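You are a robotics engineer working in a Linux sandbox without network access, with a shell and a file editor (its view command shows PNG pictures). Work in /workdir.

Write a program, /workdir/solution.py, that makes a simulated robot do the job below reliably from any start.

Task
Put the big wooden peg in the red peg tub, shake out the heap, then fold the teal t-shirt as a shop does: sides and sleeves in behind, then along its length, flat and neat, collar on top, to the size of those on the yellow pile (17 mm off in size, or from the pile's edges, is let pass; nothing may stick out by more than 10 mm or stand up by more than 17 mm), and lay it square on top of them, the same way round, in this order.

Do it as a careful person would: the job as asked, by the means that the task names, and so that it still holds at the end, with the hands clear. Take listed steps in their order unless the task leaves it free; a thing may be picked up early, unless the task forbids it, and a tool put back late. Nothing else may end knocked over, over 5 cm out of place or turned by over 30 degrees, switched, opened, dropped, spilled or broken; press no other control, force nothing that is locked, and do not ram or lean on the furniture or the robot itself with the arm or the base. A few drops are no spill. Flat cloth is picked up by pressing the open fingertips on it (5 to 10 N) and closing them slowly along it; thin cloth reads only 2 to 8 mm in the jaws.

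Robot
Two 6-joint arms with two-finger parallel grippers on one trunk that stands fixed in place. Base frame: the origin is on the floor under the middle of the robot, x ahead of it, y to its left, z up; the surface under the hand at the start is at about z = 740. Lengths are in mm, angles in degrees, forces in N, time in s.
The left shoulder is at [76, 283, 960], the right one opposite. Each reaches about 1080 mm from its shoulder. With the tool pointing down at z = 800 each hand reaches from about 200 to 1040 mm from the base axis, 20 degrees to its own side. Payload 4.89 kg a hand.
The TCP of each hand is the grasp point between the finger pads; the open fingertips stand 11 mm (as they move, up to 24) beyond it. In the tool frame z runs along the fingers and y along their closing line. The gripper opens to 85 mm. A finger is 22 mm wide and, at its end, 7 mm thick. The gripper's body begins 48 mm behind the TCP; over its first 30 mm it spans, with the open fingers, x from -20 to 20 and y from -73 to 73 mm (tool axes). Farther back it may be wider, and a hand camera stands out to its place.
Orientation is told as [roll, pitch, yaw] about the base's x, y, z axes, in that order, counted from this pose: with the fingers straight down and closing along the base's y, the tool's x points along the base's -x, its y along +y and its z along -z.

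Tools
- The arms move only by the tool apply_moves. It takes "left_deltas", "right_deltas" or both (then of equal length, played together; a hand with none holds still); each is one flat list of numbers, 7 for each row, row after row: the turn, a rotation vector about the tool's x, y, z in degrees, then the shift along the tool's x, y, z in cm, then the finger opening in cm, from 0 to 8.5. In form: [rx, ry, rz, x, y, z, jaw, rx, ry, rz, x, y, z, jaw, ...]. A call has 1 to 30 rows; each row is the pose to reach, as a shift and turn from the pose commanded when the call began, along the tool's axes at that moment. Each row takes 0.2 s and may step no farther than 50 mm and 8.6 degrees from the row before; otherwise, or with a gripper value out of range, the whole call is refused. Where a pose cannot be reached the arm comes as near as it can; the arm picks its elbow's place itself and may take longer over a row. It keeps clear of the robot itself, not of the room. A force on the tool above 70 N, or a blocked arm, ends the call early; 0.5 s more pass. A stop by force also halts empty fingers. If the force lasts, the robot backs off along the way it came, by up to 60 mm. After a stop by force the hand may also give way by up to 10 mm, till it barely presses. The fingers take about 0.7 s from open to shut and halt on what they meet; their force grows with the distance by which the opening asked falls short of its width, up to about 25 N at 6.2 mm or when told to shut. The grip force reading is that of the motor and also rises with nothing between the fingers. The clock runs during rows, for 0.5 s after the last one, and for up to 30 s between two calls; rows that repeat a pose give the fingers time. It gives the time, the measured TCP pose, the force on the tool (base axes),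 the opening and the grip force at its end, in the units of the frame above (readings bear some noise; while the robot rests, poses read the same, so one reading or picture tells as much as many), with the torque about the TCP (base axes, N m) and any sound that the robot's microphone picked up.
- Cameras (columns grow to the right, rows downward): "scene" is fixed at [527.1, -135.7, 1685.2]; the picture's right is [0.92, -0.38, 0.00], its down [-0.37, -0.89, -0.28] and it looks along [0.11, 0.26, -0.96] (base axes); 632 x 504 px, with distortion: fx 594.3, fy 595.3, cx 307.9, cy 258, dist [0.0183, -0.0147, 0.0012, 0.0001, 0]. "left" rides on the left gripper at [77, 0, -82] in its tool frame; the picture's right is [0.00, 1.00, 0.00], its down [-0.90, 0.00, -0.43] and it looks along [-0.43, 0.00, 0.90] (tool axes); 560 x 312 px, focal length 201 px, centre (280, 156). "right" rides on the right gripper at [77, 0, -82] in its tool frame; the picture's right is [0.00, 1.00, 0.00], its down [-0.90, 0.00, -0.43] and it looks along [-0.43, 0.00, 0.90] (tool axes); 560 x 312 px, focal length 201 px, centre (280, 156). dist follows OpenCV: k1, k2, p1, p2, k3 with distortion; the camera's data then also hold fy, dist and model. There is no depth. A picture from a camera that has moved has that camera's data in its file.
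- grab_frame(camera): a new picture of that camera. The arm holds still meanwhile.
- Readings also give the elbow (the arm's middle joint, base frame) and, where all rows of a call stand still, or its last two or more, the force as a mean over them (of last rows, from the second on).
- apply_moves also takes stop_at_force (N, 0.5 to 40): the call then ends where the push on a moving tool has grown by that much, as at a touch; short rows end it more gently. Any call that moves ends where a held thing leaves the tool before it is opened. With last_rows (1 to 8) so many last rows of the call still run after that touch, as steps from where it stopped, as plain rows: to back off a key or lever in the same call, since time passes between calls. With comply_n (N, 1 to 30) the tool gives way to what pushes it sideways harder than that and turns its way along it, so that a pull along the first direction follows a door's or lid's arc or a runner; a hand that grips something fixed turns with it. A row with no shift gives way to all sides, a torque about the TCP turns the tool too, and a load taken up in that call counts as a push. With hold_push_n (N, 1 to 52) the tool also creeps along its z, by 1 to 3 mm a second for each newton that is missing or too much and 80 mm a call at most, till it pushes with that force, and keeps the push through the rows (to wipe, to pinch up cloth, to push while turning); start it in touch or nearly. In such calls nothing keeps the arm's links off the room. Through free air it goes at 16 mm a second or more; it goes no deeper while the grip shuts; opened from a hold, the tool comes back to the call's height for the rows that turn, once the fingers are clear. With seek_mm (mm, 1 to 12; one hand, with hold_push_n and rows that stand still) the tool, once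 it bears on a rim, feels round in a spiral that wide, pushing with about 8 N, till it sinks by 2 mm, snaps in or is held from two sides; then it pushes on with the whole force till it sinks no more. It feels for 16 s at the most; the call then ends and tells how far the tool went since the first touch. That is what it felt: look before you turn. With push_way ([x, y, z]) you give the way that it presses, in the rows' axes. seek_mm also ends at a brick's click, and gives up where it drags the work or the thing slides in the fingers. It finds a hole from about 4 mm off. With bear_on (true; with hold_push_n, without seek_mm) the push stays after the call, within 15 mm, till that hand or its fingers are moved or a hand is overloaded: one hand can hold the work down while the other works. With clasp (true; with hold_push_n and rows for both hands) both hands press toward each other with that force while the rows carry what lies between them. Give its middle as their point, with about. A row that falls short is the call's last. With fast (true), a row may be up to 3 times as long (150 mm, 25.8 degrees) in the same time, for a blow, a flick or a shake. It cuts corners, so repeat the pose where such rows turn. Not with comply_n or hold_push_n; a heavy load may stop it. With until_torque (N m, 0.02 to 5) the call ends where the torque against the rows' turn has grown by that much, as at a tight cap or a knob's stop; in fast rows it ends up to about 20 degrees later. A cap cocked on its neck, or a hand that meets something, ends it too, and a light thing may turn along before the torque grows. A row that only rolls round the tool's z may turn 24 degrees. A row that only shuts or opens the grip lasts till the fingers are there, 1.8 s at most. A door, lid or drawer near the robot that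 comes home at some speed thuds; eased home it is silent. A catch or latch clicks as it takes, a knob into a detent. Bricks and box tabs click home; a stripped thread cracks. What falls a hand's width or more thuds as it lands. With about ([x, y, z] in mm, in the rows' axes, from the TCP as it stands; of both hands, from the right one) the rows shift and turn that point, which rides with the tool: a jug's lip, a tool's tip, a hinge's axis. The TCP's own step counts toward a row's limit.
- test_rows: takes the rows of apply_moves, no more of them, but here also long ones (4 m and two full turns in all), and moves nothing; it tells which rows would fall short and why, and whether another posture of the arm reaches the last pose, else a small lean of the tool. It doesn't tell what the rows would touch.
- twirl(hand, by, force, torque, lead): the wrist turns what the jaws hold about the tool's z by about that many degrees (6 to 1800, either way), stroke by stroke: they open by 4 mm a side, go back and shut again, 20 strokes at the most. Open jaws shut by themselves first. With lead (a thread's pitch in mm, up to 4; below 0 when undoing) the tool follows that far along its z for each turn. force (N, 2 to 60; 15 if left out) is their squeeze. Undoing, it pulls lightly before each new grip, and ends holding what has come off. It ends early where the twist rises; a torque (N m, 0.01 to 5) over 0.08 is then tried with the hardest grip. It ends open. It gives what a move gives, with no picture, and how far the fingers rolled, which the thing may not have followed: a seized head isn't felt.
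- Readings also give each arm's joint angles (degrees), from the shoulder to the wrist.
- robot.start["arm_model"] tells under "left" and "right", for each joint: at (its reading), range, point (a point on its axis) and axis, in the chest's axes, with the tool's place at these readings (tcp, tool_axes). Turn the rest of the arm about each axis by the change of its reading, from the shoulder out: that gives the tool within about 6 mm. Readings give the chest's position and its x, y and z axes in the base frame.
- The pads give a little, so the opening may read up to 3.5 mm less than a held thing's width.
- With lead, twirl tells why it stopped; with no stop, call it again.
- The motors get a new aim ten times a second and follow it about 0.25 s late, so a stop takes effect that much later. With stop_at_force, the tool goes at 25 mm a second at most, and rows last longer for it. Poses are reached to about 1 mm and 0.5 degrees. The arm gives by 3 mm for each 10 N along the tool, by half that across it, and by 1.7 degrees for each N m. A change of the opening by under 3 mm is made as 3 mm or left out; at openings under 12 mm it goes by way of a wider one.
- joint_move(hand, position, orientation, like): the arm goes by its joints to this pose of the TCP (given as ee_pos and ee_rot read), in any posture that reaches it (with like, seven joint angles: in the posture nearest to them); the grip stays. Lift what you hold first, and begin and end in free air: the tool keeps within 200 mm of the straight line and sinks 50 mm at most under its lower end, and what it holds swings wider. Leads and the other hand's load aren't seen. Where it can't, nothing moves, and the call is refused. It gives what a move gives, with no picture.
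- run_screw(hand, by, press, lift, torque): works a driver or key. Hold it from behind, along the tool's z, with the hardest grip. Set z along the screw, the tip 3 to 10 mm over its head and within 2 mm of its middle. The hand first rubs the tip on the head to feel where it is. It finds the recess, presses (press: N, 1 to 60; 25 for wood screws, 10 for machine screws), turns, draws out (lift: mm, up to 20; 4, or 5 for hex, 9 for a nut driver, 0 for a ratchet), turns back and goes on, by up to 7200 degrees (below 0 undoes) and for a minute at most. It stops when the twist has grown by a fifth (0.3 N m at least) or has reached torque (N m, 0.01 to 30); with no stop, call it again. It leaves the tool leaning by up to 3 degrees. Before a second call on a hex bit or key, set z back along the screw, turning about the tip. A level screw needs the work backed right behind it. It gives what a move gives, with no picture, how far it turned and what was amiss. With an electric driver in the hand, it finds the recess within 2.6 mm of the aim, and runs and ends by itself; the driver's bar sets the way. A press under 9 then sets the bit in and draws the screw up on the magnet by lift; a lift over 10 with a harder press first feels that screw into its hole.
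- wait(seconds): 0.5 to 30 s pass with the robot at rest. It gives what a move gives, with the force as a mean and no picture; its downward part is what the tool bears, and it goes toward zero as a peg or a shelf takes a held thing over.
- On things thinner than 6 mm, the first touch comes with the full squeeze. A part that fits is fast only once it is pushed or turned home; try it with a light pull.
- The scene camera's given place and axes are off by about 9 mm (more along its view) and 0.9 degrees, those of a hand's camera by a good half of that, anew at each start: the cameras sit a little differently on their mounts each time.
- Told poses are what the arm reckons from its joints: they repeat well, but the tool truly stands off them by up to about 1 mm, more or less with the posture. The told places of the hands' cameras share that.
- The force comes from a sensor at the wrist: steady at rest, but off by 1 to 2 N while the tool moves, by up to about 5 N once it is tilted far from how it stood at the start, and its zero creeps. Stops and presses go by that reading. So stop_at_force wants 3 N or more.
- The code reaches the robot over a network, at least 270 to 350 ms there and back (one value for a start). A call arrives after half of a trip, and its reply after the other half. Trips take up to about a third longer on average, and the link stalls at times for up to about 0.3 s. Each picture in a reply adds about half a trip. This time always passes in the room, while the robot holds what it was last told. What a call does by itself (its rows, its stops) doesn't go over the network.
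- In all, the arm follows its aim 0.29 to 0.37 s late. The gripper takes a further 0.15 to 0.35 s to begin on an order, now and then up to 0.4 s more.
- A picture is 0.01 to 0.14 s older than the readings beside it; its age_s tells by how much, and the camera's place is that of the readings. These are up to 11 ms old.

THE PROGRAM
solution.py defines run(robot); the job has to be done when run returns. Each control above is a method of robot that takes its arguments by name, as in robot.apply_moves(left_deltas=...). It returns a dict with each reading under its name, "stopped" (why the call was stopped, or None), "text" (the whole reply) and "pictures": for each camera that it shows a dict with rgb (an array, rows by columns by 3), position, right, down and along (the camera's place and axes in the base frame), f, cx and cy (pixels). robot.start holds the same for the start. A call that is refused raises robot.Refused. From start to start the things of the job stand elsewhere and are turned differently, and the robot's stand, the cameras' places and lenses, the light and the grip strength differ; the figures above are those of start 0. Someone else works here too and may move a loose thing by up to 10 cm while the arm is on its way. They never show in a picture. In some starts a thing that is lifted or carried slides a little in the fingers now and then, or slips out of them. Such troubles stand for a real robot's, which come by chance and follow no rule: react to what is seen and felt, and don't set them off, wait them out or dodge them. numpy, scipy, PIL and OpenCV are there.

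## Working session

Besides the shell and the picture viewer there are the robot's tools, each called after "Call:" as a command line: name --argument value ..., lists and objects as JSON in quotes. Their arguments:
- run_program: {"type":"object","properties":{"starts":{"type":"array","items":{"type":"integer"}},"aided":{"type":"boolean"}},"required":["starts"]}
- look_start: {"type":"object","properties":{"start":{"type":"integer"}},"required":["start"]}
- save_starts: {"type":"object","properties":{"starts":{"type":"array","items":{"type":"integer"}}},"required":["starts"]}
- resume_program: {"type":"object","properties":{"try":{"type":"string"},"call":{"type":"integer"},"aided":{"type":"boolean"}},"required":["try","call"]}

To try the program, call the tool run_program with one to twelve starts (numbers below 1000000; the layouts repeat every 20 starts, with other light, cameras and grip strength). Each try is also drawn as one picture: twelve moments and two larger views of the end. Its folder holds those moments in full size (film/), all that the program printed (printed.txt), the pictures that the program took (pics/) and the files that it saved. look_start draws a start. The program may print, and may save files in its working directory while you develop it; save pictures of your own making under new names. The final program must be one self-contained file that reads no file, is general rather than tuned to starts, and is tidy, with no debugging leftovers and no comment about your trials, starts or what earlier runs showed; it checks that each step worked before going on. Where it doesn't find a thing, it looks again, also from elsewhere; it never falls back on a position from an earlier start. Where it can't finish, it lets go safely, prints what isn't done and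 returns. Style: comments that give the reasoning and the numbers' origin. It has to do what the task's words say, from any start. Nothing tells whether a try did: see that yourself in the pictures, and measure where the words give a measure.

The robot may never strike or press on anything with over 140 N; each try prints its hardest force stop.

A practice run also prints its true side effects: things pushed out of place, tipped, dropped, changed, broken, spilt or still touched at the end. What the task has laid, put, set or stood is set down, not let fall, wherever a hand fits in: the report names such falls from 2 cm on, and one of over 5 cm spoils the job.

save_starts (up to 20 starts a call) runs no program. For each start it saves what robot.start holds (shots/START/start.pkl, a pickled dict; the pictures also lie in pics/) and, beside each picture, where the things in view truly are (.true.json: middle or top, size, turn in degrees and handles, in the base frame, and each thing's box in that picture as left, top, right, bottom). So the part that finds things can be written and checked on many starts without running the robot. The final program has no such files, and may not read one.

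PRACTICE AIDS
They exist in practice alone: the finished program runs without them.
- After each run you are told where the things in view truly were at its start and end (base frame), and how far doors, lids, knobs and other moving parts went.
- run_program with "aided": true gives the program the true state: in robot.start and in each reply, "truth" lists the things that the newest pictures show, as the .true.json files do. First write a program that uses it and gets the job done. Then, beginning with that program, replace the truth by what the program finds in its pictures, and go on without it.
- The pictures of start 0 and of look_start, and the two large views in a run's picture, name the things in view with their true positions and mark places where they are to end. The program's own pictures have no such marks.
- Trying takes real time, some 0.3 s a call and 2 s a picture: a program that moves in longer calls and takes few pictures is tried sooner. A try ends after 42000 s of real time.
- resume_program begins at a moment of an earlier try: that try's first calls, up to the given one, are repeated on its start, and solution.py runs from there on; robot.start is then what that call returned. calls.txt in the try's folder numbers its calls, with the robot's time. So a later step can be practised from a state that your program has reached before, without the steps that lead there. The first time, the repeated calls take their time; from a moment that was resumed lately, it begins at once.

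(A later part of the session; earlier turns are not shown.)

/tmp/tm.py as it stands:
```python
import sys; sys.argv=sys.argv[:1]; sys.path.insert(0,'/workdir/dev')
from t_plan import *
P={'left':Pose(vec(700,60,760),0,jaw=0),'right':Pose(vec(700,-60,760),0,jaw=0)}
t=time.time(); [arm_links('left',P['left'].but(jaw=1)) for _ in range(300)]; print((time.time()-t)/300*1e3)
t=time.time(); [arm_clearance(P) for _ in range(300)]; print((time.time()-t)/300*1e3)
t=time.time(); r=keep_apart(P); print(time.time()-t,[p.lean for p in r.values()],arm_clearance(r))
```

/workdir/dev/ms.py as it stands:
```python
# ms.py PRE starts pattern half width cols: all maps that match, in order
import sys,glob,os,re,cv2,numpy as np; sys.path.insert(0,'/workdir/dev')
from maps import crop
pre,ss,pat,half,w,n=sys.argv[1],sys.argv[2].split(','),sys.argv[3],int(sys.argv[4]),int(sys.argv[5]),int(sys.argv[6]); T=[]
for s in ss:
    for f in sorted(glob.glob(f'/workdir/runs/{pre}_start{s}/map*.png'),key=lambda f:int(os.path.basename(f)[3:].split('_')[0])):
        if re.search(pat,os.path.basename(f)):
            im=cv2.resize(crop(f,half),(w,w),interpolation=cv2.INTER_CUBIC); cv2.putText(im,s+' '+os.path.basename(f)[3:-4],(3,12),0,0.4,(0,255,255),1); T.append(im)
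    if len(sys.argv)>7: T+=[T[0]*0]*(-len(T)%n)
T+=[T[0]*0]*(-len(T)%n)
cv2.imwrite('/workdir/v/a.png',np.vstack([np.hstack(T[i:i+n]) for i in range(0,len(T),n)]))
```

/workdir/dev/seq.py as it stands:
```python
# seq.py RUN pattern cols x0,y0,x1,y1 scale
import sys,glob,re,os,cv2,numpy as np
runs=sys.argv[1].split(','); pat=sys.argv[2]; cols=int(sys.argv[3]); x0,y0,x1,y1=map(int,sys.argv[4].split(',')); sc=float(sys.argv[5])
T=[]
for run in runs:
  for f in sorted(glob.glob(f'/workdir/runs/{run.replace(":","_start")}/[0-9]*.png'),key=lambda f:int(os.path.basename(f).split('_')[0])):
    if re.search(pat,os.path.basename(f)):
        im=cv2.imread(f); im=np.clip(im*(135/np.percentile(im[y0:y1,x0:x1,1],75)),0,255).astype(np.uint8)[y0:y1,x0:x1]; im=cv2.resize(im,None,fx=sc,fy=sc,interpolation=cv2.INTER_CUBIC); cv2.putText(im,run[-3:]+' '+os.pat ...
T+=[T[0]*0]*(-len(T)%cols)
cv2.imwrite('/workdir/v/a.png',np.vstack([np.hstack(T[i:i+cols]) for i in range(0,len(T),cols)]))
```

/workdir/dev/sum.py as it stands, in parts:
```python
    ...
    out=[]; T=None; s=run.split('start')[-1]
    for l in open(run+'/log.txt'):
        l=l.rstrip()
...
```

Call:
run_program --starts '[300,301,302,304,305,306,308,309,313,316,318,319]' --aided true

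```text
start 300: the program ran to its end; ended at 363 s after 153 calls; force stops 0; side effects: none; picture: runs/022_start300/film.png
truly, at the start (base frame, mm): big wooden peg middle [618.0, 34.0, 748.0], turned -111.0 degrees; tub top [664.0, 274.0, 744.0], turned -102.0 degrees; teal t-shirt middle [741.0, -142.0, 772.0], its own corners (two of the hem, then the upper outer ends) [[745.0, -221.0, 741.0], [736.0, -149.0, 741.0], [839.0, -93.0, 741.0], [664.0, -197.0, 741.0]], the middle of its top edge [763.0, -58.0, 745.0], 20% lying open; red peg tub middle [664.0, 274.0, 760.0], turned -102.0 degrees; folded yellow t-shirt middle [703.0, -410.0, 781.0], turned -80.0 degrees; folded yellow t-shirt middle [699.0, -417.0, 760.0], turned -83.0 degrees; airing board middle [703.0, -415.0, 745.0], turned -81.0 degrees
truly, at the end (base frame, mm): big wooden peg middle [661.0, 275.0, 752.0], turned 169.0 degrees; tub top [663.0, 277.0, 744.0], turned -101.0 degrees; teal t-shirt middle [696.0, -414.0, 803.0], its own corners (two of the hem, then the upper outer ends) [[766.0, -340.0, 793.0], [782.0, -527.0, 808.0], [699.0, -374.0, 801.0], [708.0, -459.0, 796.0]], the middle of its top edge [814.0, -393.0, 793.0], 31% lying open; red peg tub middle [663.0, 277.0, 760.0], turned -101.0 degrees; folded yellow t-shirt middle [704.0, -410.0, 781.0], turned -80.0 degrees; folded yellow t-shirt middle [699.0, -417.0, 760.0], turned -83.0 degrees; airing board middle [703.0, -415.0, 745.0], turned -81.0 degrees
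Not done: fold the shirt and lay it on the pile (the folded shirt is off in size by 48 mm).

start 301: the program ran to its end; ended at 336 s after 145 calls; force stops 0; side effects: none; picture: runs/022_start301/film.png
truly, at the start (base frame, mm): big wooden peg middle [571.0, 235.0, 748.0], turned 60.0 degrees; tub top [701.0, 423.0, 744.0], turned -68.0 degrees; teal t-shirt middle [709.0, 2.0, 772.0], its own corners (two of the hem, then the upper outer ends) [[705.0, 81.0, 741.0], [713.0, 9.0, 741.0], [611.0, -48.0, 741.0], [786.0, 57.0, 741.0]], the middle of its top edge [687.0, -82.0, 745.0], 20% lying open; red peg tub middle [701.0, 423.0, 760.0], turned -68.0 degrees; folded yellow t-shirt middle [683.0, -363.0, 781.0], turned -100.0 degrees
truly, at the end (base frame, mm): big wooden peg middle [702.0, 424.0, 752.0], turned 23.0 degrees; tub top [701.0, 423.0, 744.0], turned -68.0 degrees; teal t-shirt middle [675.0, -355.0, 805.0], its own corners (two of the hem, then the upper outer ends) [[765.0, -330.0, 798.0], [743.0, -428.0, 802.0], [700.0, -324.0, 801.0], [655.0, -376.0, 800.0]], the middle of its top edge [786.0, -381.0, 793.0], 29% lying open; folded yellow t-shirt middle [683.0, -363.0, 781.0], turned -100.0 degrees; folded yellow t-shirt middle [677.0, -368.0, 760.0], turned -103.0 degrees; airing board middle [681.0, -368.0, 745.0], turned -102.0 degrees; red peg tub middle [701.0, 423.0, 760.0], turned -68.0 degrees
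Not done: fold the shirt and lay it on the pile (the folded shirt is off in size by 17 mm).

start 302: the program ran to its end; ended at 323 s after 140 calls; force stops 0; side effects: none; picture: runs/022_start302/film.png
truly, at the start (base frame, mm): big wooden peg middle [476.0, 229.0, 748.0], turned -119.0 degrees; tub top [551.0, 404.0, 744.0], turned -89.0 degrees; teal t-shirt middle [609.0, 2.0, 772.0], its own corners (two of the hem, then the upper outer ends) [[605.0, 81.0, 741.0], [613.0, 9.0, 741.0], [511.0, -48.0, 741.0], [686.0, 57.0, 741.0]], the middle of its top edge [587.0, -82.0, 745.0], 20% lying open; red peg tub middle [551.0, 404.0, 760.0], turned -89.0 degrees; folded yellow t-shirt middle [555.0, -330.0, 781.0], turned -77.0 degrees; folded yellow t-shirt middle [551.0, -337.0, 760.0], turned -79.0 degrees; airing board middle [555.0, -335.0, 745.0], turned -78.0 degrees
truly, at the end (base frame, mm): big wooden peg middle [549.0, 402.0, 752.0], turned -179.0 degrees; tub top [551.0, 404.0, 744.0], turned -89.0 degrees; teal t-shirt middle [553.0, -330.0, 808.0], its own corners (two of the hem, then the upper outer ends) [[628.0, -283.0, 806.0], [630.0, -327.0, 812.0], [559.0, -317.0, 813.0], [592.0, -375.0, 805.0]], the middle of its top edge [648.0, -308.0, 793.0], 24% lying open; folded yellow t-shirt middle [555.0, -330.0, 781.0], turned -77.0 degrees; folded yellow t-shirt middle [551.0, -337.0, 760.0], turned -79.0 degrees; red peg tub middle [551.0, 404.0, 760.0], turned -89.0 degrees; airing board middle [555.0, -335.0, 745.0], turned -78.0 degrees
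Not done: fold the shirt and lay it on the pile (the folded shirt is off in size by 19 mm).

start 304: the program ran to its end; ended at 228 s after 91 calls; force stops 0; side effects: none; picture: runs/022_start304/film.png
truly, at the start (base frame, mm): big wooden peg middle [591.0, 243.0, 748.0], turned -85.0 degrees; tub top [667.0, 390.0, 744.0], turned -107.0 degrees; teal t-shirt middle [741.0, 8.0, 772.0], its own corners (two of the hem, then the upper outer ends) [[745.0, -71.0, 741.0], [737.0, 1.0, 741.0], [839.0, 57.0, 741.0], [664.0, -47.0, 741.0]], the middle of its top edge [763.0, 92.0, 745.0], 20% lying open; red peg tub middle [667.0, 390.0, 760.0], turned -107.0 degrees; folded yellow t-shirt middle [785.0, -275.0, 781.0], turned -65.0 degrees; folded yellow t-shirt middle [783.0, -282.0, 760.0], turned -68.0 degrees; airing board middle [786.0, -280.0, 745.0], turned -66.0 degrees
truly, at the end (base frame, mm): big wooden peg middle [670.0, 390.0, 752.0], turned -17.0 degrees; tub top [667.0, 390.0, 744.0], turned -107.0 degrees; teal t-shirt middle [753.0, 79.0, 749.0], its own corners (two of the hem, then the upper outer ends) [[932.0, 155.0, 766.0], [975.0, 10.0, 760.0], [662.0, 134.0, 755.0], [649.0, 92.0, 755.0]], the middle of its top edge [557.0, 85.0, 742.0], 52% lying open; red peg tub middle [667.0, 390.0, 760.0], turned -107.0 degrees; folded yellow t-shirt middle [785.0, -275.0, 781.0], turned -65.0 degrees; folded yellow t-shirt middle [783.0, -282.0, 760.0], turned -68.0 degrees
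Not done: fold the shirt and lay it on the pile (the sides do not stay folded).

start 305: the program ran to its end; ended at 333 s after 137 calls; force stops 0; side effects: none; picture: runs/022_start305/film.png
truly, at the start (base frame, mm): big wooden peg middle [634.0, 290.0, 748.0], turned -114.0 degrees; tub top [712.0, 475.0, 744.0], turned -101.0 degrees; teal t-shirt middle [759.0, 52.0, 772.0], its own corners (two of the hem, then the upper outer ends) [[755.0, 131.0, 741.0], [763.0, 59.0, 741.0], [661.0, 2.0, 741.0], [836.0, 107.0, 741.0]], the middle of its top edge [737.0, -32.0, 745.0], 20% lying open; folded yellow t-shirt middle [725.0, -249.0, 781.0], turned -65.0 degrees; folded yellow t-shirt middle [722.0, -256.0, 760.0], turned -67.0 degrees; airing board middle [726.0, -254.0, 745.0], turned -66.0 degrees; red peg tub middle [712.0, 475.0, 760.0], turned -101.0 degrees
truly, at the end (base frame, mm): big wooden peg middle [709.0, 477.0, 752.0], turned 170.0 degrees; tub top [712.0, 475.0, 744.0], turned -101.0 degrees; teal t-shirt middle [716.0, -256.0, 807.0], its own corners (two of the hem, then the upper outer ends) [[773.0, -185.0, 793.0], [788.0, -242.0, 811.0], [714.0, -212.0, 809.0], [755.0, -288.0, 805.0]], the middle of its top edge [811.0, -207.0, 793.0], 26% lying open; folded yellow t-shirt middle [725.0, -248.0, 781.0], turned -65.0 degrees; folded yellow t-shirt middle [722.0, -256.0, 760.0], turned -67.0 degrees; airing board middle [726.0, -254.0, 745.0], turned -66.0 degrees; red peg tub middle [712.0, 475.0, 760.0], turned -101.0 degrees

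start 306: the program ran to its end; ended at 330 s after 137 calls; force stops 0; side effects: none; picture: runs/022_start306/film.png
truly, at the start (base frame, mm): big wooden peg middle [445.0, 244.0, 748.0], turned -87.0 degrees; tub top [519.0, 401.0, 744.0], turned -91.0 degrees; teal t-shirt middle [559.0, 2.0, 772.0], its own corners (two of the hem, then the upper outer ends) [[555.0, 81.0, 741.0], [563.0, 9.0, 741.0], [461.0, -48.0, 741.0], [636.0, 57.0, 741.0]], the middle of its top edge [537.0, -82.0, 745.0], 20% lying open; red peg tub middle [519.0, 401.0, 760.0], turned -91.0 degrees; folded yellow t-shirt middle [536.0, -334.0, 781.0], turned -68.0 degrees; folded yellow t-shirt middle [533.0, -342.0, 760.0], turned -71.0 degrees; airing board middle [536.0, -339.0, 745.0], turned -69.0 degrees
truly, at the end (base frame, mm): big wooden peg middle [521.0, 400.0, 752.0], turned -1.0 degrees; tub top [519.0, 401.0, 744.0], turned -91.0 degrees; teal t-shirt middle [534.0, -327.0, 806.0], its own corners (two of the hem, then the upper outer ends) [[608.0, -282.0, 794.0], [619.0, -328.0, 804.0], [558.0, -315.0, 805.0], [573.0, -343.0, 799.0]], the middle of its top edge [630.0, -283.0, 793.0], 29% lying open; folded yellow t-shirt middle [536.0, -334.0, 781.0], turned -68.0 degrees; folded yellow t-shirt middle [533.0, -342.0, 760.0], turned -71.0 degrees; red peg tub middle [519.0, 401.0, 760.0], turned -91.0 degrees; airing board middle [536.0, -339.0, 745.0], turned -69.0 degrees
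Not done: fold the shirt and lay it on the pile (the folded shirt is off in size by 20 mm).

start 308: the program ran to its end; ended at 316 s after 136 calls; force stops 0; side effects: none; picture: runs/022_start308/film.png
truly, at the start (base frame, mm): big wooden peg middle [463.0, 213.0, 748.0], turned -98.0 degrees; tub top [538.0, 402.0, 744.0], turned -77.0 degrees; teal t-shirt middle [591.0, 8.0, 772.0], its own corners (two of the hem, then the upper outer ends) [[595.0, -71.0, 741.0], [587.0, 1.0, 741.0], [689.0, 57.0, 741.0], [514.0, -47.0, 741.0]], the middle of its top edge [613.0, 92.0, 745.0], 20% lying open; red peg tub middle [538.0, 402.0, 760.0], turned -77.0 degrees; folded yellow t-shirt middle [634.0, -281.0, 781.0], turned -113.0 degrees; folded yellow t-shirt middle [627.0, -284.0, 760.0], turned -116.0 degrees; airing board middle [631.0, -285.0, 745.0], turned -115.0 degrees
truly, at the end (base frame, mm): big wooden peg middle [534.0, 402.0, 752.0], turned -167.0 degrees; tub top [538.0, 402.0, 744.0], turned -77.0 degrees; teal t-shirt middle [626.0, -286.0, 807.0], its own corners (two of the hem, then the upper outer ends) [[719.0, -276.0, 796.0], [686.0, -346.0, 795.0], [655.0, -256.0, 804.0], [648.0, -302.0, 797.0]], the middle of its top edge [733.0, -317.0, 793.0], 26% lying open; folded yellow t-shirt middle [635.0, -280.0, 781.0], turned -113.0 degrees; red peg tub middle [538.0, 402.0, 760.0], turned -77.0 degrees; folded yellow t-shirt middle [627.0, -284.0, 760.0], turned -116.0 degrees; airing board middle [631.0, -285.0, 745.0], turned -115.0 degrees

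start 309: the program ran to its end; ended at 345 s after 144 calls; force stops 0; side effects: none; picture: runs/022_start309/film.png
truly, at the start (base frame, mm): big wooden peg middle [511.0, 241.0, 748.0], turned -89.0 degrees; tub top [671.0, 413.0, 744.0], turned -77.0 degrees; teal t-shirt middle [641.0, 8.0, 772.0], its own corners (two of the hem, then the upper outer ends) [[645.0, -71.0, 741.0], [637.0, 1.0, 741.0], [739.0, 57.0, 741.0], [564.0, -47.0, 741.0]], the middle of its top edge [663.0, 92.0, 745.0], 20% lying open; red peg tub middle [671.0, 413.0, 760.0], turned -77.0 degrees; folded yellow t-shirt middle [676.0, -263.0, 781.0], turned -92.0 degrees
truly, at the end (base frame, mm): big wooden peg middle [672.0, 412.0, 752.0], turned -167.0 degrees; tub top [671.0, 413.0, 744.0], turned -77.0 degrees; teal t-shirt middle [665.0, -269.0, 806.0], its own corners (two of the hem, then the upper outer ends) [[746.0, -226.0, 802.0], [744.0, -309.0, 793.0], [695.0, -221.0, 811.0], [702.0, -316.0, 806.0]], the middle of its top edge [775.0, -275.0, 793.0], 27% lying open; folded yellow t-shirt middle [676.0, -263.0, 781.0], turned -92.0 degrees; folded yellow t-shirt middle [671.0, -269.0, 760.0], turned -95.0 degrees; red peg tub middle [671.0, 413.0, 760.0], turned -77.0 degrees; airing board middle [675.0, -268.0, 745.0], turned -93.0 degrees

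start 313: the program ran to its end; ended at 312 s after 127 calls; force stops 0; side effects: none; picture: runs/022_start313/film.png
truly, at the start (base frame, mm): big wooden peg middle [465.0, 67.0, 748.0], turned -97.0 degrees; tub top [576.0, 265.0, 744.0], turned -59.0 degrees; teal t-shirt middle [609.0, -148.0, 772.0], its own corners (two of the hem, then the upper outer ends) [[605.0, -69.0, 741.0], [613.0, -141.0, 741.0], [511.0, -198.0, 741.0], [686.0, -93.0, 741.0]], the middle of its top edge [587.0, -232.0, 745.0], 20% lying open; red peg tub middle [576.0, 265.0, 760.0], turned -59.0 degrees; folded yellow t-shirt middle [610.0, -442.0, 781.0], turned -109.0 degrees; folded yellow t-shirt middle [603.0, -446.0, 760.0], turned -111.0 degrees; airing board middle [607.0, -446.0, 745.0], turned -110.0 degrees
truly, at the end (base frame, mm): big wooden peg middle [572.0, 264.0, 752.0], turned -150.0 degrees; tub top [576.0, 265.0, 744.0], turned -59.0 degrees; teal t-shirt middle [532.0, -49.0, 752.0], its own corners (two of the hem, then the upper outer ends) [[453.0, -31.0, 755.0], [467.0, -78.0, 763.0], [487.0, -54.0, 751.0], [499.0, -104.0, 751.0]], the middle of its top edge [409.0, -53.0, 744.0], 28% lying open; folded yellow t-shirt middle [610.0, -442.0, 781.0], turned -109.0 degrees; red peg tub middle [576.0, 265.0, 760.0], turned -59.0 degrees; folded yellow t-shirt middle [603.0, -446.0, 760.0], turned -111.0 degrees; airing board middle [607.0, -446.0, 745.0], turned -110.0 degrees
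Not done: fold the shirt and lay it on the pile (the shoulders cannot be pinched).

start 316: the program ran to its end; ended at 334 s after 141 calls; force stops 0; side effects: none; picture: runs/022_start316/film.png
truly, at the start (base frame, mm): big wooden peg middle [497.0, 290.0, 748.0], turned -69.0 degrees; tub top [646.0, 469.0, 744.0], turned -64.0 degrees; teal t-shirt middle [641.0, 58.0, 772.0], its own corners (two of the hem, then the upper outer ends) [[645.0, -21.0, 741.0], [637.0, 51.0, 741.0], [739.0, 107.0, 741.0], [564.0, 3.0, 741.0]], the middle of its top edge [663.0, 142.0, 745.0], 20% lying open; red peg tub middle [646.0, 469.0, 760.0], turned -64.0 degrees; folded yellow t-shirt middle [637.0, -271.0, 781.0], turned -71.0 degrees; folded yellow t-shirt middle [634.0, -278.0, 760.0], turned -74.0 degrees
truly, at the end (base frame, mm): big wooden peg middle [645.0, 468.0, 752.0], turned -154.0 degrees; tub top [646.0, 469.0, 744.0], turned -64.0 degrees; teal t-shirt middle [629.0, -273.0, 805.0], its own corners (two of the hem, then the upper outer ends) [[701.0, -202.0, 800.0], [728.0, -284.0, 794.0], [635.0, -228.0, 811.0], [673.0, -304.0, 810.0]], the middle of its top edge [738.0, -236.0, 793.0], 28% lying open; folded yellow t-shirt middle [637.0, -270.0, 781.0], turned -71.0 degrees; folded yellow t-shirt middle [634.0, -278.0, 760.0], turned -74.0 degrees; airing board middle [637.0, -276.0, 745.0], turned -72.0 degrees; red peg tub middle [646.0, 469.0, 760.0], turned -64.0 degrees

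start 318: the program ran to its end; ended at 334 s after 138 calls; force stops 0; side effects: none; picture: runs/022_start318/film.png
truly, at the start (base frame, mm): big wooden peg middle [560.0, 277.0, 748.0], turned -84.0 degrees; tub top [692.0, 484.0, 744.0], turned -101.0 degrees; teal t-shirt middle [709.0, 52.0, 772.0], its own corners (two of the hem, then the upper outer ends) [[705.0, 131.0, 741.0], [713.0, 59.0, 741.0], [611.0, 2.0, 741.0], [786.0, 107.0, 741.0]], the middle of its top edge [687.0, -32.0, 745.0], 20% lying open; folded yellow t-shirt middle [690.0, -202.0, 781.0], turned -100.0 degrees; folded yellow t-shirt middle [683.0, -207.0, 760.0], turned -103.0 degrees; airing board middle [688.0, -207.0, 745.0], turned -101.0 degrees; red peg tub middle [692.0, 484.0, 760.0], turned -101.0 degrees
truly, at the end (base frame, mm): teal t-shirt middle [685.0, -202.0, 805.0], its own corners (two of the hem, then the upper outer ends) [[775.0, -185.0, 801.0], [767.0, -249.0, 807.0], [705.0, -180.0, 806.0], [713.0, -250.0, 802.0]], the middle of its top edge [787.0, -218.0, 793.0], 27% lying open; folded yellow t-shirt middle [690.0, -202.0, 781.0], turned -100.0 degrees; folded yellow t-shirt middle [683.0, -207.0, 760.0], turned -103.0 degrees; airing board middle [688.0, -207.0, 745.0], turned -101.0 degrees; red peg tub middle [692.0, 484.0, 760.0], turned -101.0 degrees

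start 319: the program ran to its end; ended at 334 s after 140 calls; force stops 0; side effects: none; picture: runs/022_start319/film.png
truly, at the start (base frame, mm): big wooden peg middle [619.0, 162.0, 748.0], turned -83.0 degrees; tub top [762.0, 360.0, 744.0], turned -118.0 degrees; teal t-shirt middle [759.0, -48.0, 772.0], its own corners (two of the hem, then the upper outer ends) [[755.0, 31.0, 741.0], [763.0, -41.0, 741.0], [661.0, -98.0, 741.0], [836.0, 7.0, 741.0]], the middle of its top edge [737.0, -132.0, 745.0], 20% lying open; folded yellow t-shirt middle [755.0, -327.0, 781.0], turned -58.0 degrees; folded yellow t-shirt middle [753.0, -335.0, 760.0], turned -61.0 degrees; airing board middle [756.0, -332.0, 745.0], turned -59.0 degrees; red peg tub middle [762.0, 360.0, 760.0], turned -118.0 degrees
truly, at the end (base frame, mm): big wooden peg middle [762.0, 359.0, 752.0], turned -29.0 degrees; tub top [762.0, 360.0, 744.0], turned -118.0 degrees; teal t-shirt middle [754.0, -328.0, 808.0], its own corners (two of the hem, then the upper outer ends) [[798.0, -272.0, 805.0], [818.0, -317.0, 804.0], [768.0, -308.0, 811.0], [804.0, -355.0, 804.0]], the middle of its top edge [834.0, -263.0, 794.0], 27% lying open; folded yellow t-shirt middle [755.0, -327.0, 781.0], turned -58.0 degrees; folded yellow t-shirt middle [753.0, -335.0, 760.0], turned -61.0 degrees; red peg tub middle [762.0, 360.0, 760.0], turned -118.0 degrees; airing board middle [756.0, -332.0, 745.0], turned -59.0 degrees
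Not done: fold the shirt and lay it on the pile (the folded shirt is off in size by 19 mm).
```

```bash
cd /workdir && python3 dev/sum.py 022 | cut -c1-330; grep -H '^VERDICT' runs/022_start*/log.txt | sed 's/runs\/022_start//;s/\/log.txt//' | cut -c1-150; python3 dev/vs.py 022
```

```text
300 [-9 0.72] . . sh[230/224] S176 P239x175 w17 w21 true 215x161 top 32 V240x236[48,42,22,8] !the folded shirt is off in size b!
301 [-13 0.72] . . sh[210/224] S186 P242x182 w19 true 208x155 top 36 V221x206[17,15,2,8] !the folded shirt is off in size b!
302 [-9 0.62] . . sh[213/205] S179 P230x184 w9 w14 true 190x142 top 43 V208x185[19,20,2,10] !the folded shirt is off in size b!
304 [-9 0.72] . . sh[202/221] S182 !the sides do not stay folded!
305 [-13 0.72] . . sh[220/217] S181 P232x182 w14 w18 true 199x153 top 38 V219x189[11,8,1,8]
306 [-9 0.62] . . sh[201/203] S183 P233x192 w23 true 194x186 top 35 V220x209[20,18,2,8] !the folded shirt is off in size b!
308 [-9 0.72] . . sh[222/233] S183 P235x183 w16 w21 true 188x175 top 43 V217x188[11,13,3,12]
309 [-13 0.72] . . sh[216/234] S180 P246x179 w17 w20 true 211x142 top 35 V232x188[4,7,3,8]
313 [-13 0.72] . . sh[213/197] S185 P245x188 !the shoulders cannot be pinched!
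316 [-9 0.72] . . sh[221/224] S186 P235x188 w23 true 200x161 top 35 V221x196[8,12,2,10]
318 [-9 0.62] . . sh[223/196] S186 P227x187 w16 w21 true 186x173 top 40 V212x195[16,9,2,10]
319 [-13 0.62] . . sh[222/197] S174 P234x186 w15 w21 true 193x175 top 44 V207x196[19,21,2,12] !the folded shirt is off in size b!
300:VERDICT [239.8 235.7] [123.6 100.9] [-104.  -135.6] turn -7.5 hump -55 66 [48.2, 41.8, 21.8, 8.0]
301:VERDICT [220.6 206. ] [117. 109.] [-104.  -99.] turn -3.6 hump -44 47 [17.4, 14.7, 1.9, 8.0]
302:VERDICT [208.5 185.3] [113.9  92. ] [-94.  -93.4] turn -0.3 hump -32 -38 [18.6, 19.5, 2.1, 10.0]
305:VERDICT [219.2 189. ] [108.7  91. ] [-109. -102.] turn 4.4 hump -34 26 [10.6, 7.5, 1.0, 8.0]
306:VERDICT [220.4 209.3] [119.9 109. ] [ -97. -102.] turn -2.6 hump -66 -53 [19.9, 17.8, 2.5, 8.0]
308:VERDICT [217.1 188.1] [115.6  92. ] [-101. -102.] turn 3.9 hump -47 -46 [10.9, 13.0, 3.0, 12.0]
309:VERDICT [231.7 188.4] [116.8  87.9] [-112. -102.] turn -1.4 hump -30 -41 [3.5, 7.4, 2.8, 8.0]
316:VERDICT [221.3 196.1] [116.9  99.9] [-103.  -98.] turn 1.8 hump -79 48 [8.1, 11.7, 1.5, 10.0]
318:VERDICT [212.2 195. ] [112.   97.9] [-105.  -99.] turn 2.2 hump -54 -40 [16.1, 9.1, 1.9, 10.0]
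319:VERDICT [207.2 196.4] [114.  98.] [ -92. -100.] turn -2.5 hump -43 35 [18.7, 20.9, 2.5, 12.0]
```

View /workdir/v/a.png

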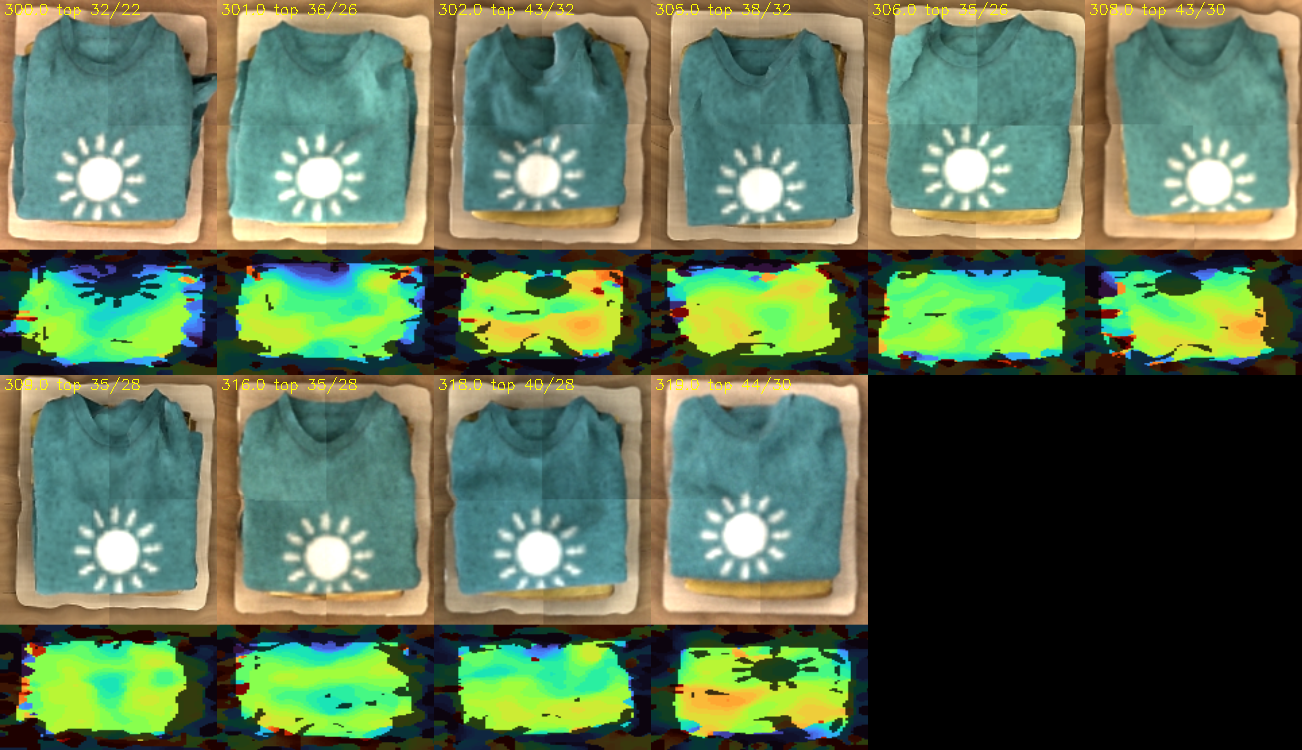

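```bash
cd /workdir; grep -h 'carried' runs/022_start300/log.txt | tail -1 | cut -c1-60; python3 dev/tm.py 022 | cut -c1-170; sed -n '/^== sides/,$p' runs/022_start304/log.txt | grep -v '^look' | cut -c1-240; sed -n '/^== pile/,$p' runs/022_start313/log.txt | cut -c1-200; python3 dev/ms.py 022 304,313,300,301,306,319 'sides|across' 235 250 6; cp v/a.png v/b.png; python3 dev/seq.py 022:300,022:302,022:319,022:309 'page|laid' 4 40,0,520,312 0.8
```

```text
    carried t 334.8 w5015 | l [744, -333, 810] y-4 l[-2, -42
300
  strip 176 [96, 101] hem (419,59,17) (378,-97,32) slv (111,32,20) (105,-64,25) neck (5,-1,2) top 37
  packet [ 1. -3.] 239 175 hem (59,34,38) (62,-49,19) slv (115,34,17) (109,-62,18) neck (8,1,2) top 48
  pile [239.8 235.7] hem (69,128,17) (48,-58,2) slv (128,47,5) (121,-38,10) neck (12,3,2) top 32
301
  strip 186 [100, 98] hem (431,53,20) (423,-56,14) slv (105,43,16) (122,-48,22) neck (13,-4,2) top 30
  packet [4. 3.] 242 182 hem (54,40,18) (60,-39,19) slv (107,49,12) (123,-47,16) neck (14,3,2) top 66
  pile [220.6 206. ] hem (44,53,11) (41,-48,7) slv (140,19,9) (106,-41,10) neck (11,-2,2) top 36
302
  strip 179 [93, 92] hem (426,25,20) (424,-36,18) slv (106,4,7) (93,-63,19) neck (12,-1,3) top 34
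  packet [5. 1.] 230 184 hem (43,18,15) (45,-24,6) slv (109,9,6) (94,-57,11) neck (15,5,3) top 48
  pile [208.5 185.3] hem (38,12,21) (32,-32,15) slv (85,51,14) (106,-12,22) neck (17,-3,2) top 43
304
  strip 182 [111, 94] hem (378,84,26) (427,-59,20) slv (109,51,15) (98,9,15) neck (6,-2,2) top 37
305
  strip 181 [92, 92] hem (422,12,22) (420,-42,17) slv (105,22,21) (97,-61,25) neck (10,-1,5) top 27
  packet [3. 1.] 232 182 hem (52,13,22) (62,-21,26) slv (108,25,18) (103,-59,16) neck (13,1,5) top 57
  pile [219.2 189. ] hem (46,22,20) (37,-36,2) slv (95,51,14) (102,-36,18) neck (11,-1,2) top 38
306
  strip 183 [96, 97] hem (425,28,17) (426,-36,23) slv (96,10,12) (90,-25,14) neck (13,2,4) top 40
  packet [ 7. -4.] 233 192 hem (49,17,33) (51,-26,7) slv (99,11,11) (94,-25,12) neck (16,1,4) top 51
  pile [220.4 209.3] hem (41,30,13) (33,-16,3) slv (90,25,8) (92,-7,14) neck (13,-7,2) top 35
308
  strip 183 [93, 94] hem (422,38,18) (429,-35,21) slv (100,38,18) (103,1,34) neck (6,-2,2) top 34
  packet [-0.  6.] 235 183 hem (55,27,21) (47,-38,28) slv (101,35,16) (102,-3,27) neck (6,-3,2) top 57
  pile [217.1 188.1] hem (40,39,4) (38,-38,5) slv (92,14,6) (104,-31,13) neck (8,-7,2) top 43
309
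  strip 180 [94, 93] hem (423,38,9) (410,-35,37) slv (102,47,18) (94,-52,21) neck (6,-2,2) top 40
  packet [-1.  1.] 246 179 hem (62,27,29) (53,-29,25) slv (102,49,15) (96,-53,16) neck (6,-2,2) top 58
  pile [231.7 188.4] hem (49,45,2) (47,-38,11) slv (91,52,15) (98,-43,20) neck (18,11,2) top 35
313
  strip 185 [94, 95] hem (421,34,35) (407,-37,14) slv (89,-14,10) (98,-62,22) neck (12,-2,4) top 37
  packet [4. 2.] 245 188 hem (59,31,19) (69,-24,28) slv (91,-2,11) (98,-51,16) neck (13,9,4) top 54
316
  strip 186 [95, 96] hem (422,45,16) (409,-56,42) slv (109,30,20) (96,-49,21) neck (7,-3,2) top 42
  packet [2. 0.] 235 188 hem (43,22,13) (47,-27,24) slv (110,29,16) (98,-52,14) neck (8,-6,2) top 62
  pile [221.3 196.1] hem (33,41,3) (33,-45,9) slv (92,43,19) (104,-41,20) neck (9,-1,2) top 35
318
  strip 186 [96, 96] hem (425,34,21) (429,-44,20) slv (99,14,8) (90,-55,26) neck (14,2,2) top 34
  packet [ 8. -0.] 227 187 hem (44,19,6) (48,-22,13) slv (102,15,8) (91,-54,13) neck (16,2,2) top 46
  pile [212.2 195. ] hem (25,30,16) (30,-34,10) slv (78,42,11) (100,-25,15) neck (12,-4,2) top 40
319
  strip 174 [92, 93] hem (415,32,36) (411,-48,26) slv (94,0,7) (91,-67,20) neck (11,5,2) top 36
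  packet [3. 1.] 234 186 hem (54,21,18) (70,-11,25) slv (95,11,7) (96,-55,15) neck (11,16,2) top 57
  pile [207.2 196.4] hem (54,24,13) (47,-25,14) slv (86,49,13) (91,-10,20) neck (12,-13,3) top 44
== sides 159.0
fold side -1.0 728.0 95 [('l', array([ 385., -150.]), -3, array([20., -1.]), array([ -2., -38.])), ('r', array([ 121., -239.]), -3, array([ 4., -0.]), array([ -2., -14.]))]
    pinched t 172.9 w1657 | l [919, -66, 742] y-3 l[20, -1] F[-2.8, -2.5, 6.5] gap 2.4 | r [650, -143, 739] y-3 l[4, 0] F[0.7, -3.7, 8.1] gap 2.0 clr 65
    carried t 177.8 w1926 | l [919, 11, 752] y-3 l[-2, -38] F[0.6, -0.4, 2.6] gap 2.0 | r [659, 112, 761] y-3 l[-2, -14] F[-0.3, -0.5, 0.4] gap 2.0 clr 60
profile [542.4  81.2] -2.5 ends [434, 433, 438] [181, 205, 204, 200, 186, 168, 168, 168, 168, 168, 168, 167, 162] [81, 84, 85, 86, 88, 88, 88, 89, 91, 95, 95, 95, 94]
fold side 1.0 5828.0 96 [('r', array([346., 159.]), 27, array([35., 18.]), array([ 2., 34.])), ('l', array([112., 199.]), -3, array([-0.,  0.]), array([ 4., 28.]))]
    pinched t 206.7 w2269 | l [663, 260, 742] y-3 l[0, 0] F[0.3, 2.8, 7.8] gap 4.0 | r [906, 214, 746] y27 l[35, 18] F[-0.5, 2.6, 7.3] gap 3.2 clr 64
    carried t 209.8 w2364 | l [653, 87, 760] y-3 l[4, 28] F[0.6, -0.4, -0.7] gap 2.0 | r [899, 113, 752] y27 l[2, 34] F[1.5, 0.3, 0.9] gap 2.8 clr 63
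profile [550.8  87.6] -2.5 ends [424, 426, 431] [106, 103, 95, 85, 84, 84, 84, 83, 80, 77, 77, 102, 101] [85, 88, 89, 91, 92, 93, 93, 95, 98, 101, 100, 100, 99]
strip 182 [111, 94]
MISHAP the sides do not stay folded
== pile 244.8
hold 81
shoulders [('l', array([74., 80.]), -161, array([ 1., -4.])), ('r', array([ 74., -81.]), 169, array([1., 4.]))]
      l pressed 8.6 gap 55.9 tilt 4 in 8.9 out 4.3 Fz 7.7 Fout -0.8 arm 19 
      l shut gap 6.5 tilt 29 in 8.4 out 1.8 Fz 6.7 Fout 1.1 arm -11 
      l leant gap 6.5 tilt 38 in 10.1 out 1.8 Fz 0.2 Fout 0.6 arm 91 
      r pressed 7.9 gap 55.5 tilt 4 in 8.1 out 4.0 Fz 5.4 Fout -0.5 arm -11 
      r shut gap 4.2 tilt 27 in 6.1 out 1.1 Fz 4.7 Fout 1.0 arm -25 
      r leant gap 4.2 tilt 38 in 8.8 out 1.9 Fz 1.6 Fout -0.4 arm -163 
RAISED pile ('r', [485.0, -111.0, 748.0], 12)
RAISED pile ('r', [485.0, -111.0, 751.0], 9)
      r pressed 6.7 gap 55.5 tilt 4 in 6.9 out 2.6 Fz 7.3 Fout -0.7 arm 3 
      r shut gap 6.1 tilt 24 in 5.5 out 0.3 Fz 4.7 Fout 0.7 arm -26 
      r leant gap 4.2 tilt 38 in 7.9 out 1.0 Fz 0.6 Fout -0.8 arm -197 
MISHAP the shoulders cannot be pinched
RAISED pile ('r', [484.0, -117.0, 747.0], 6)
```

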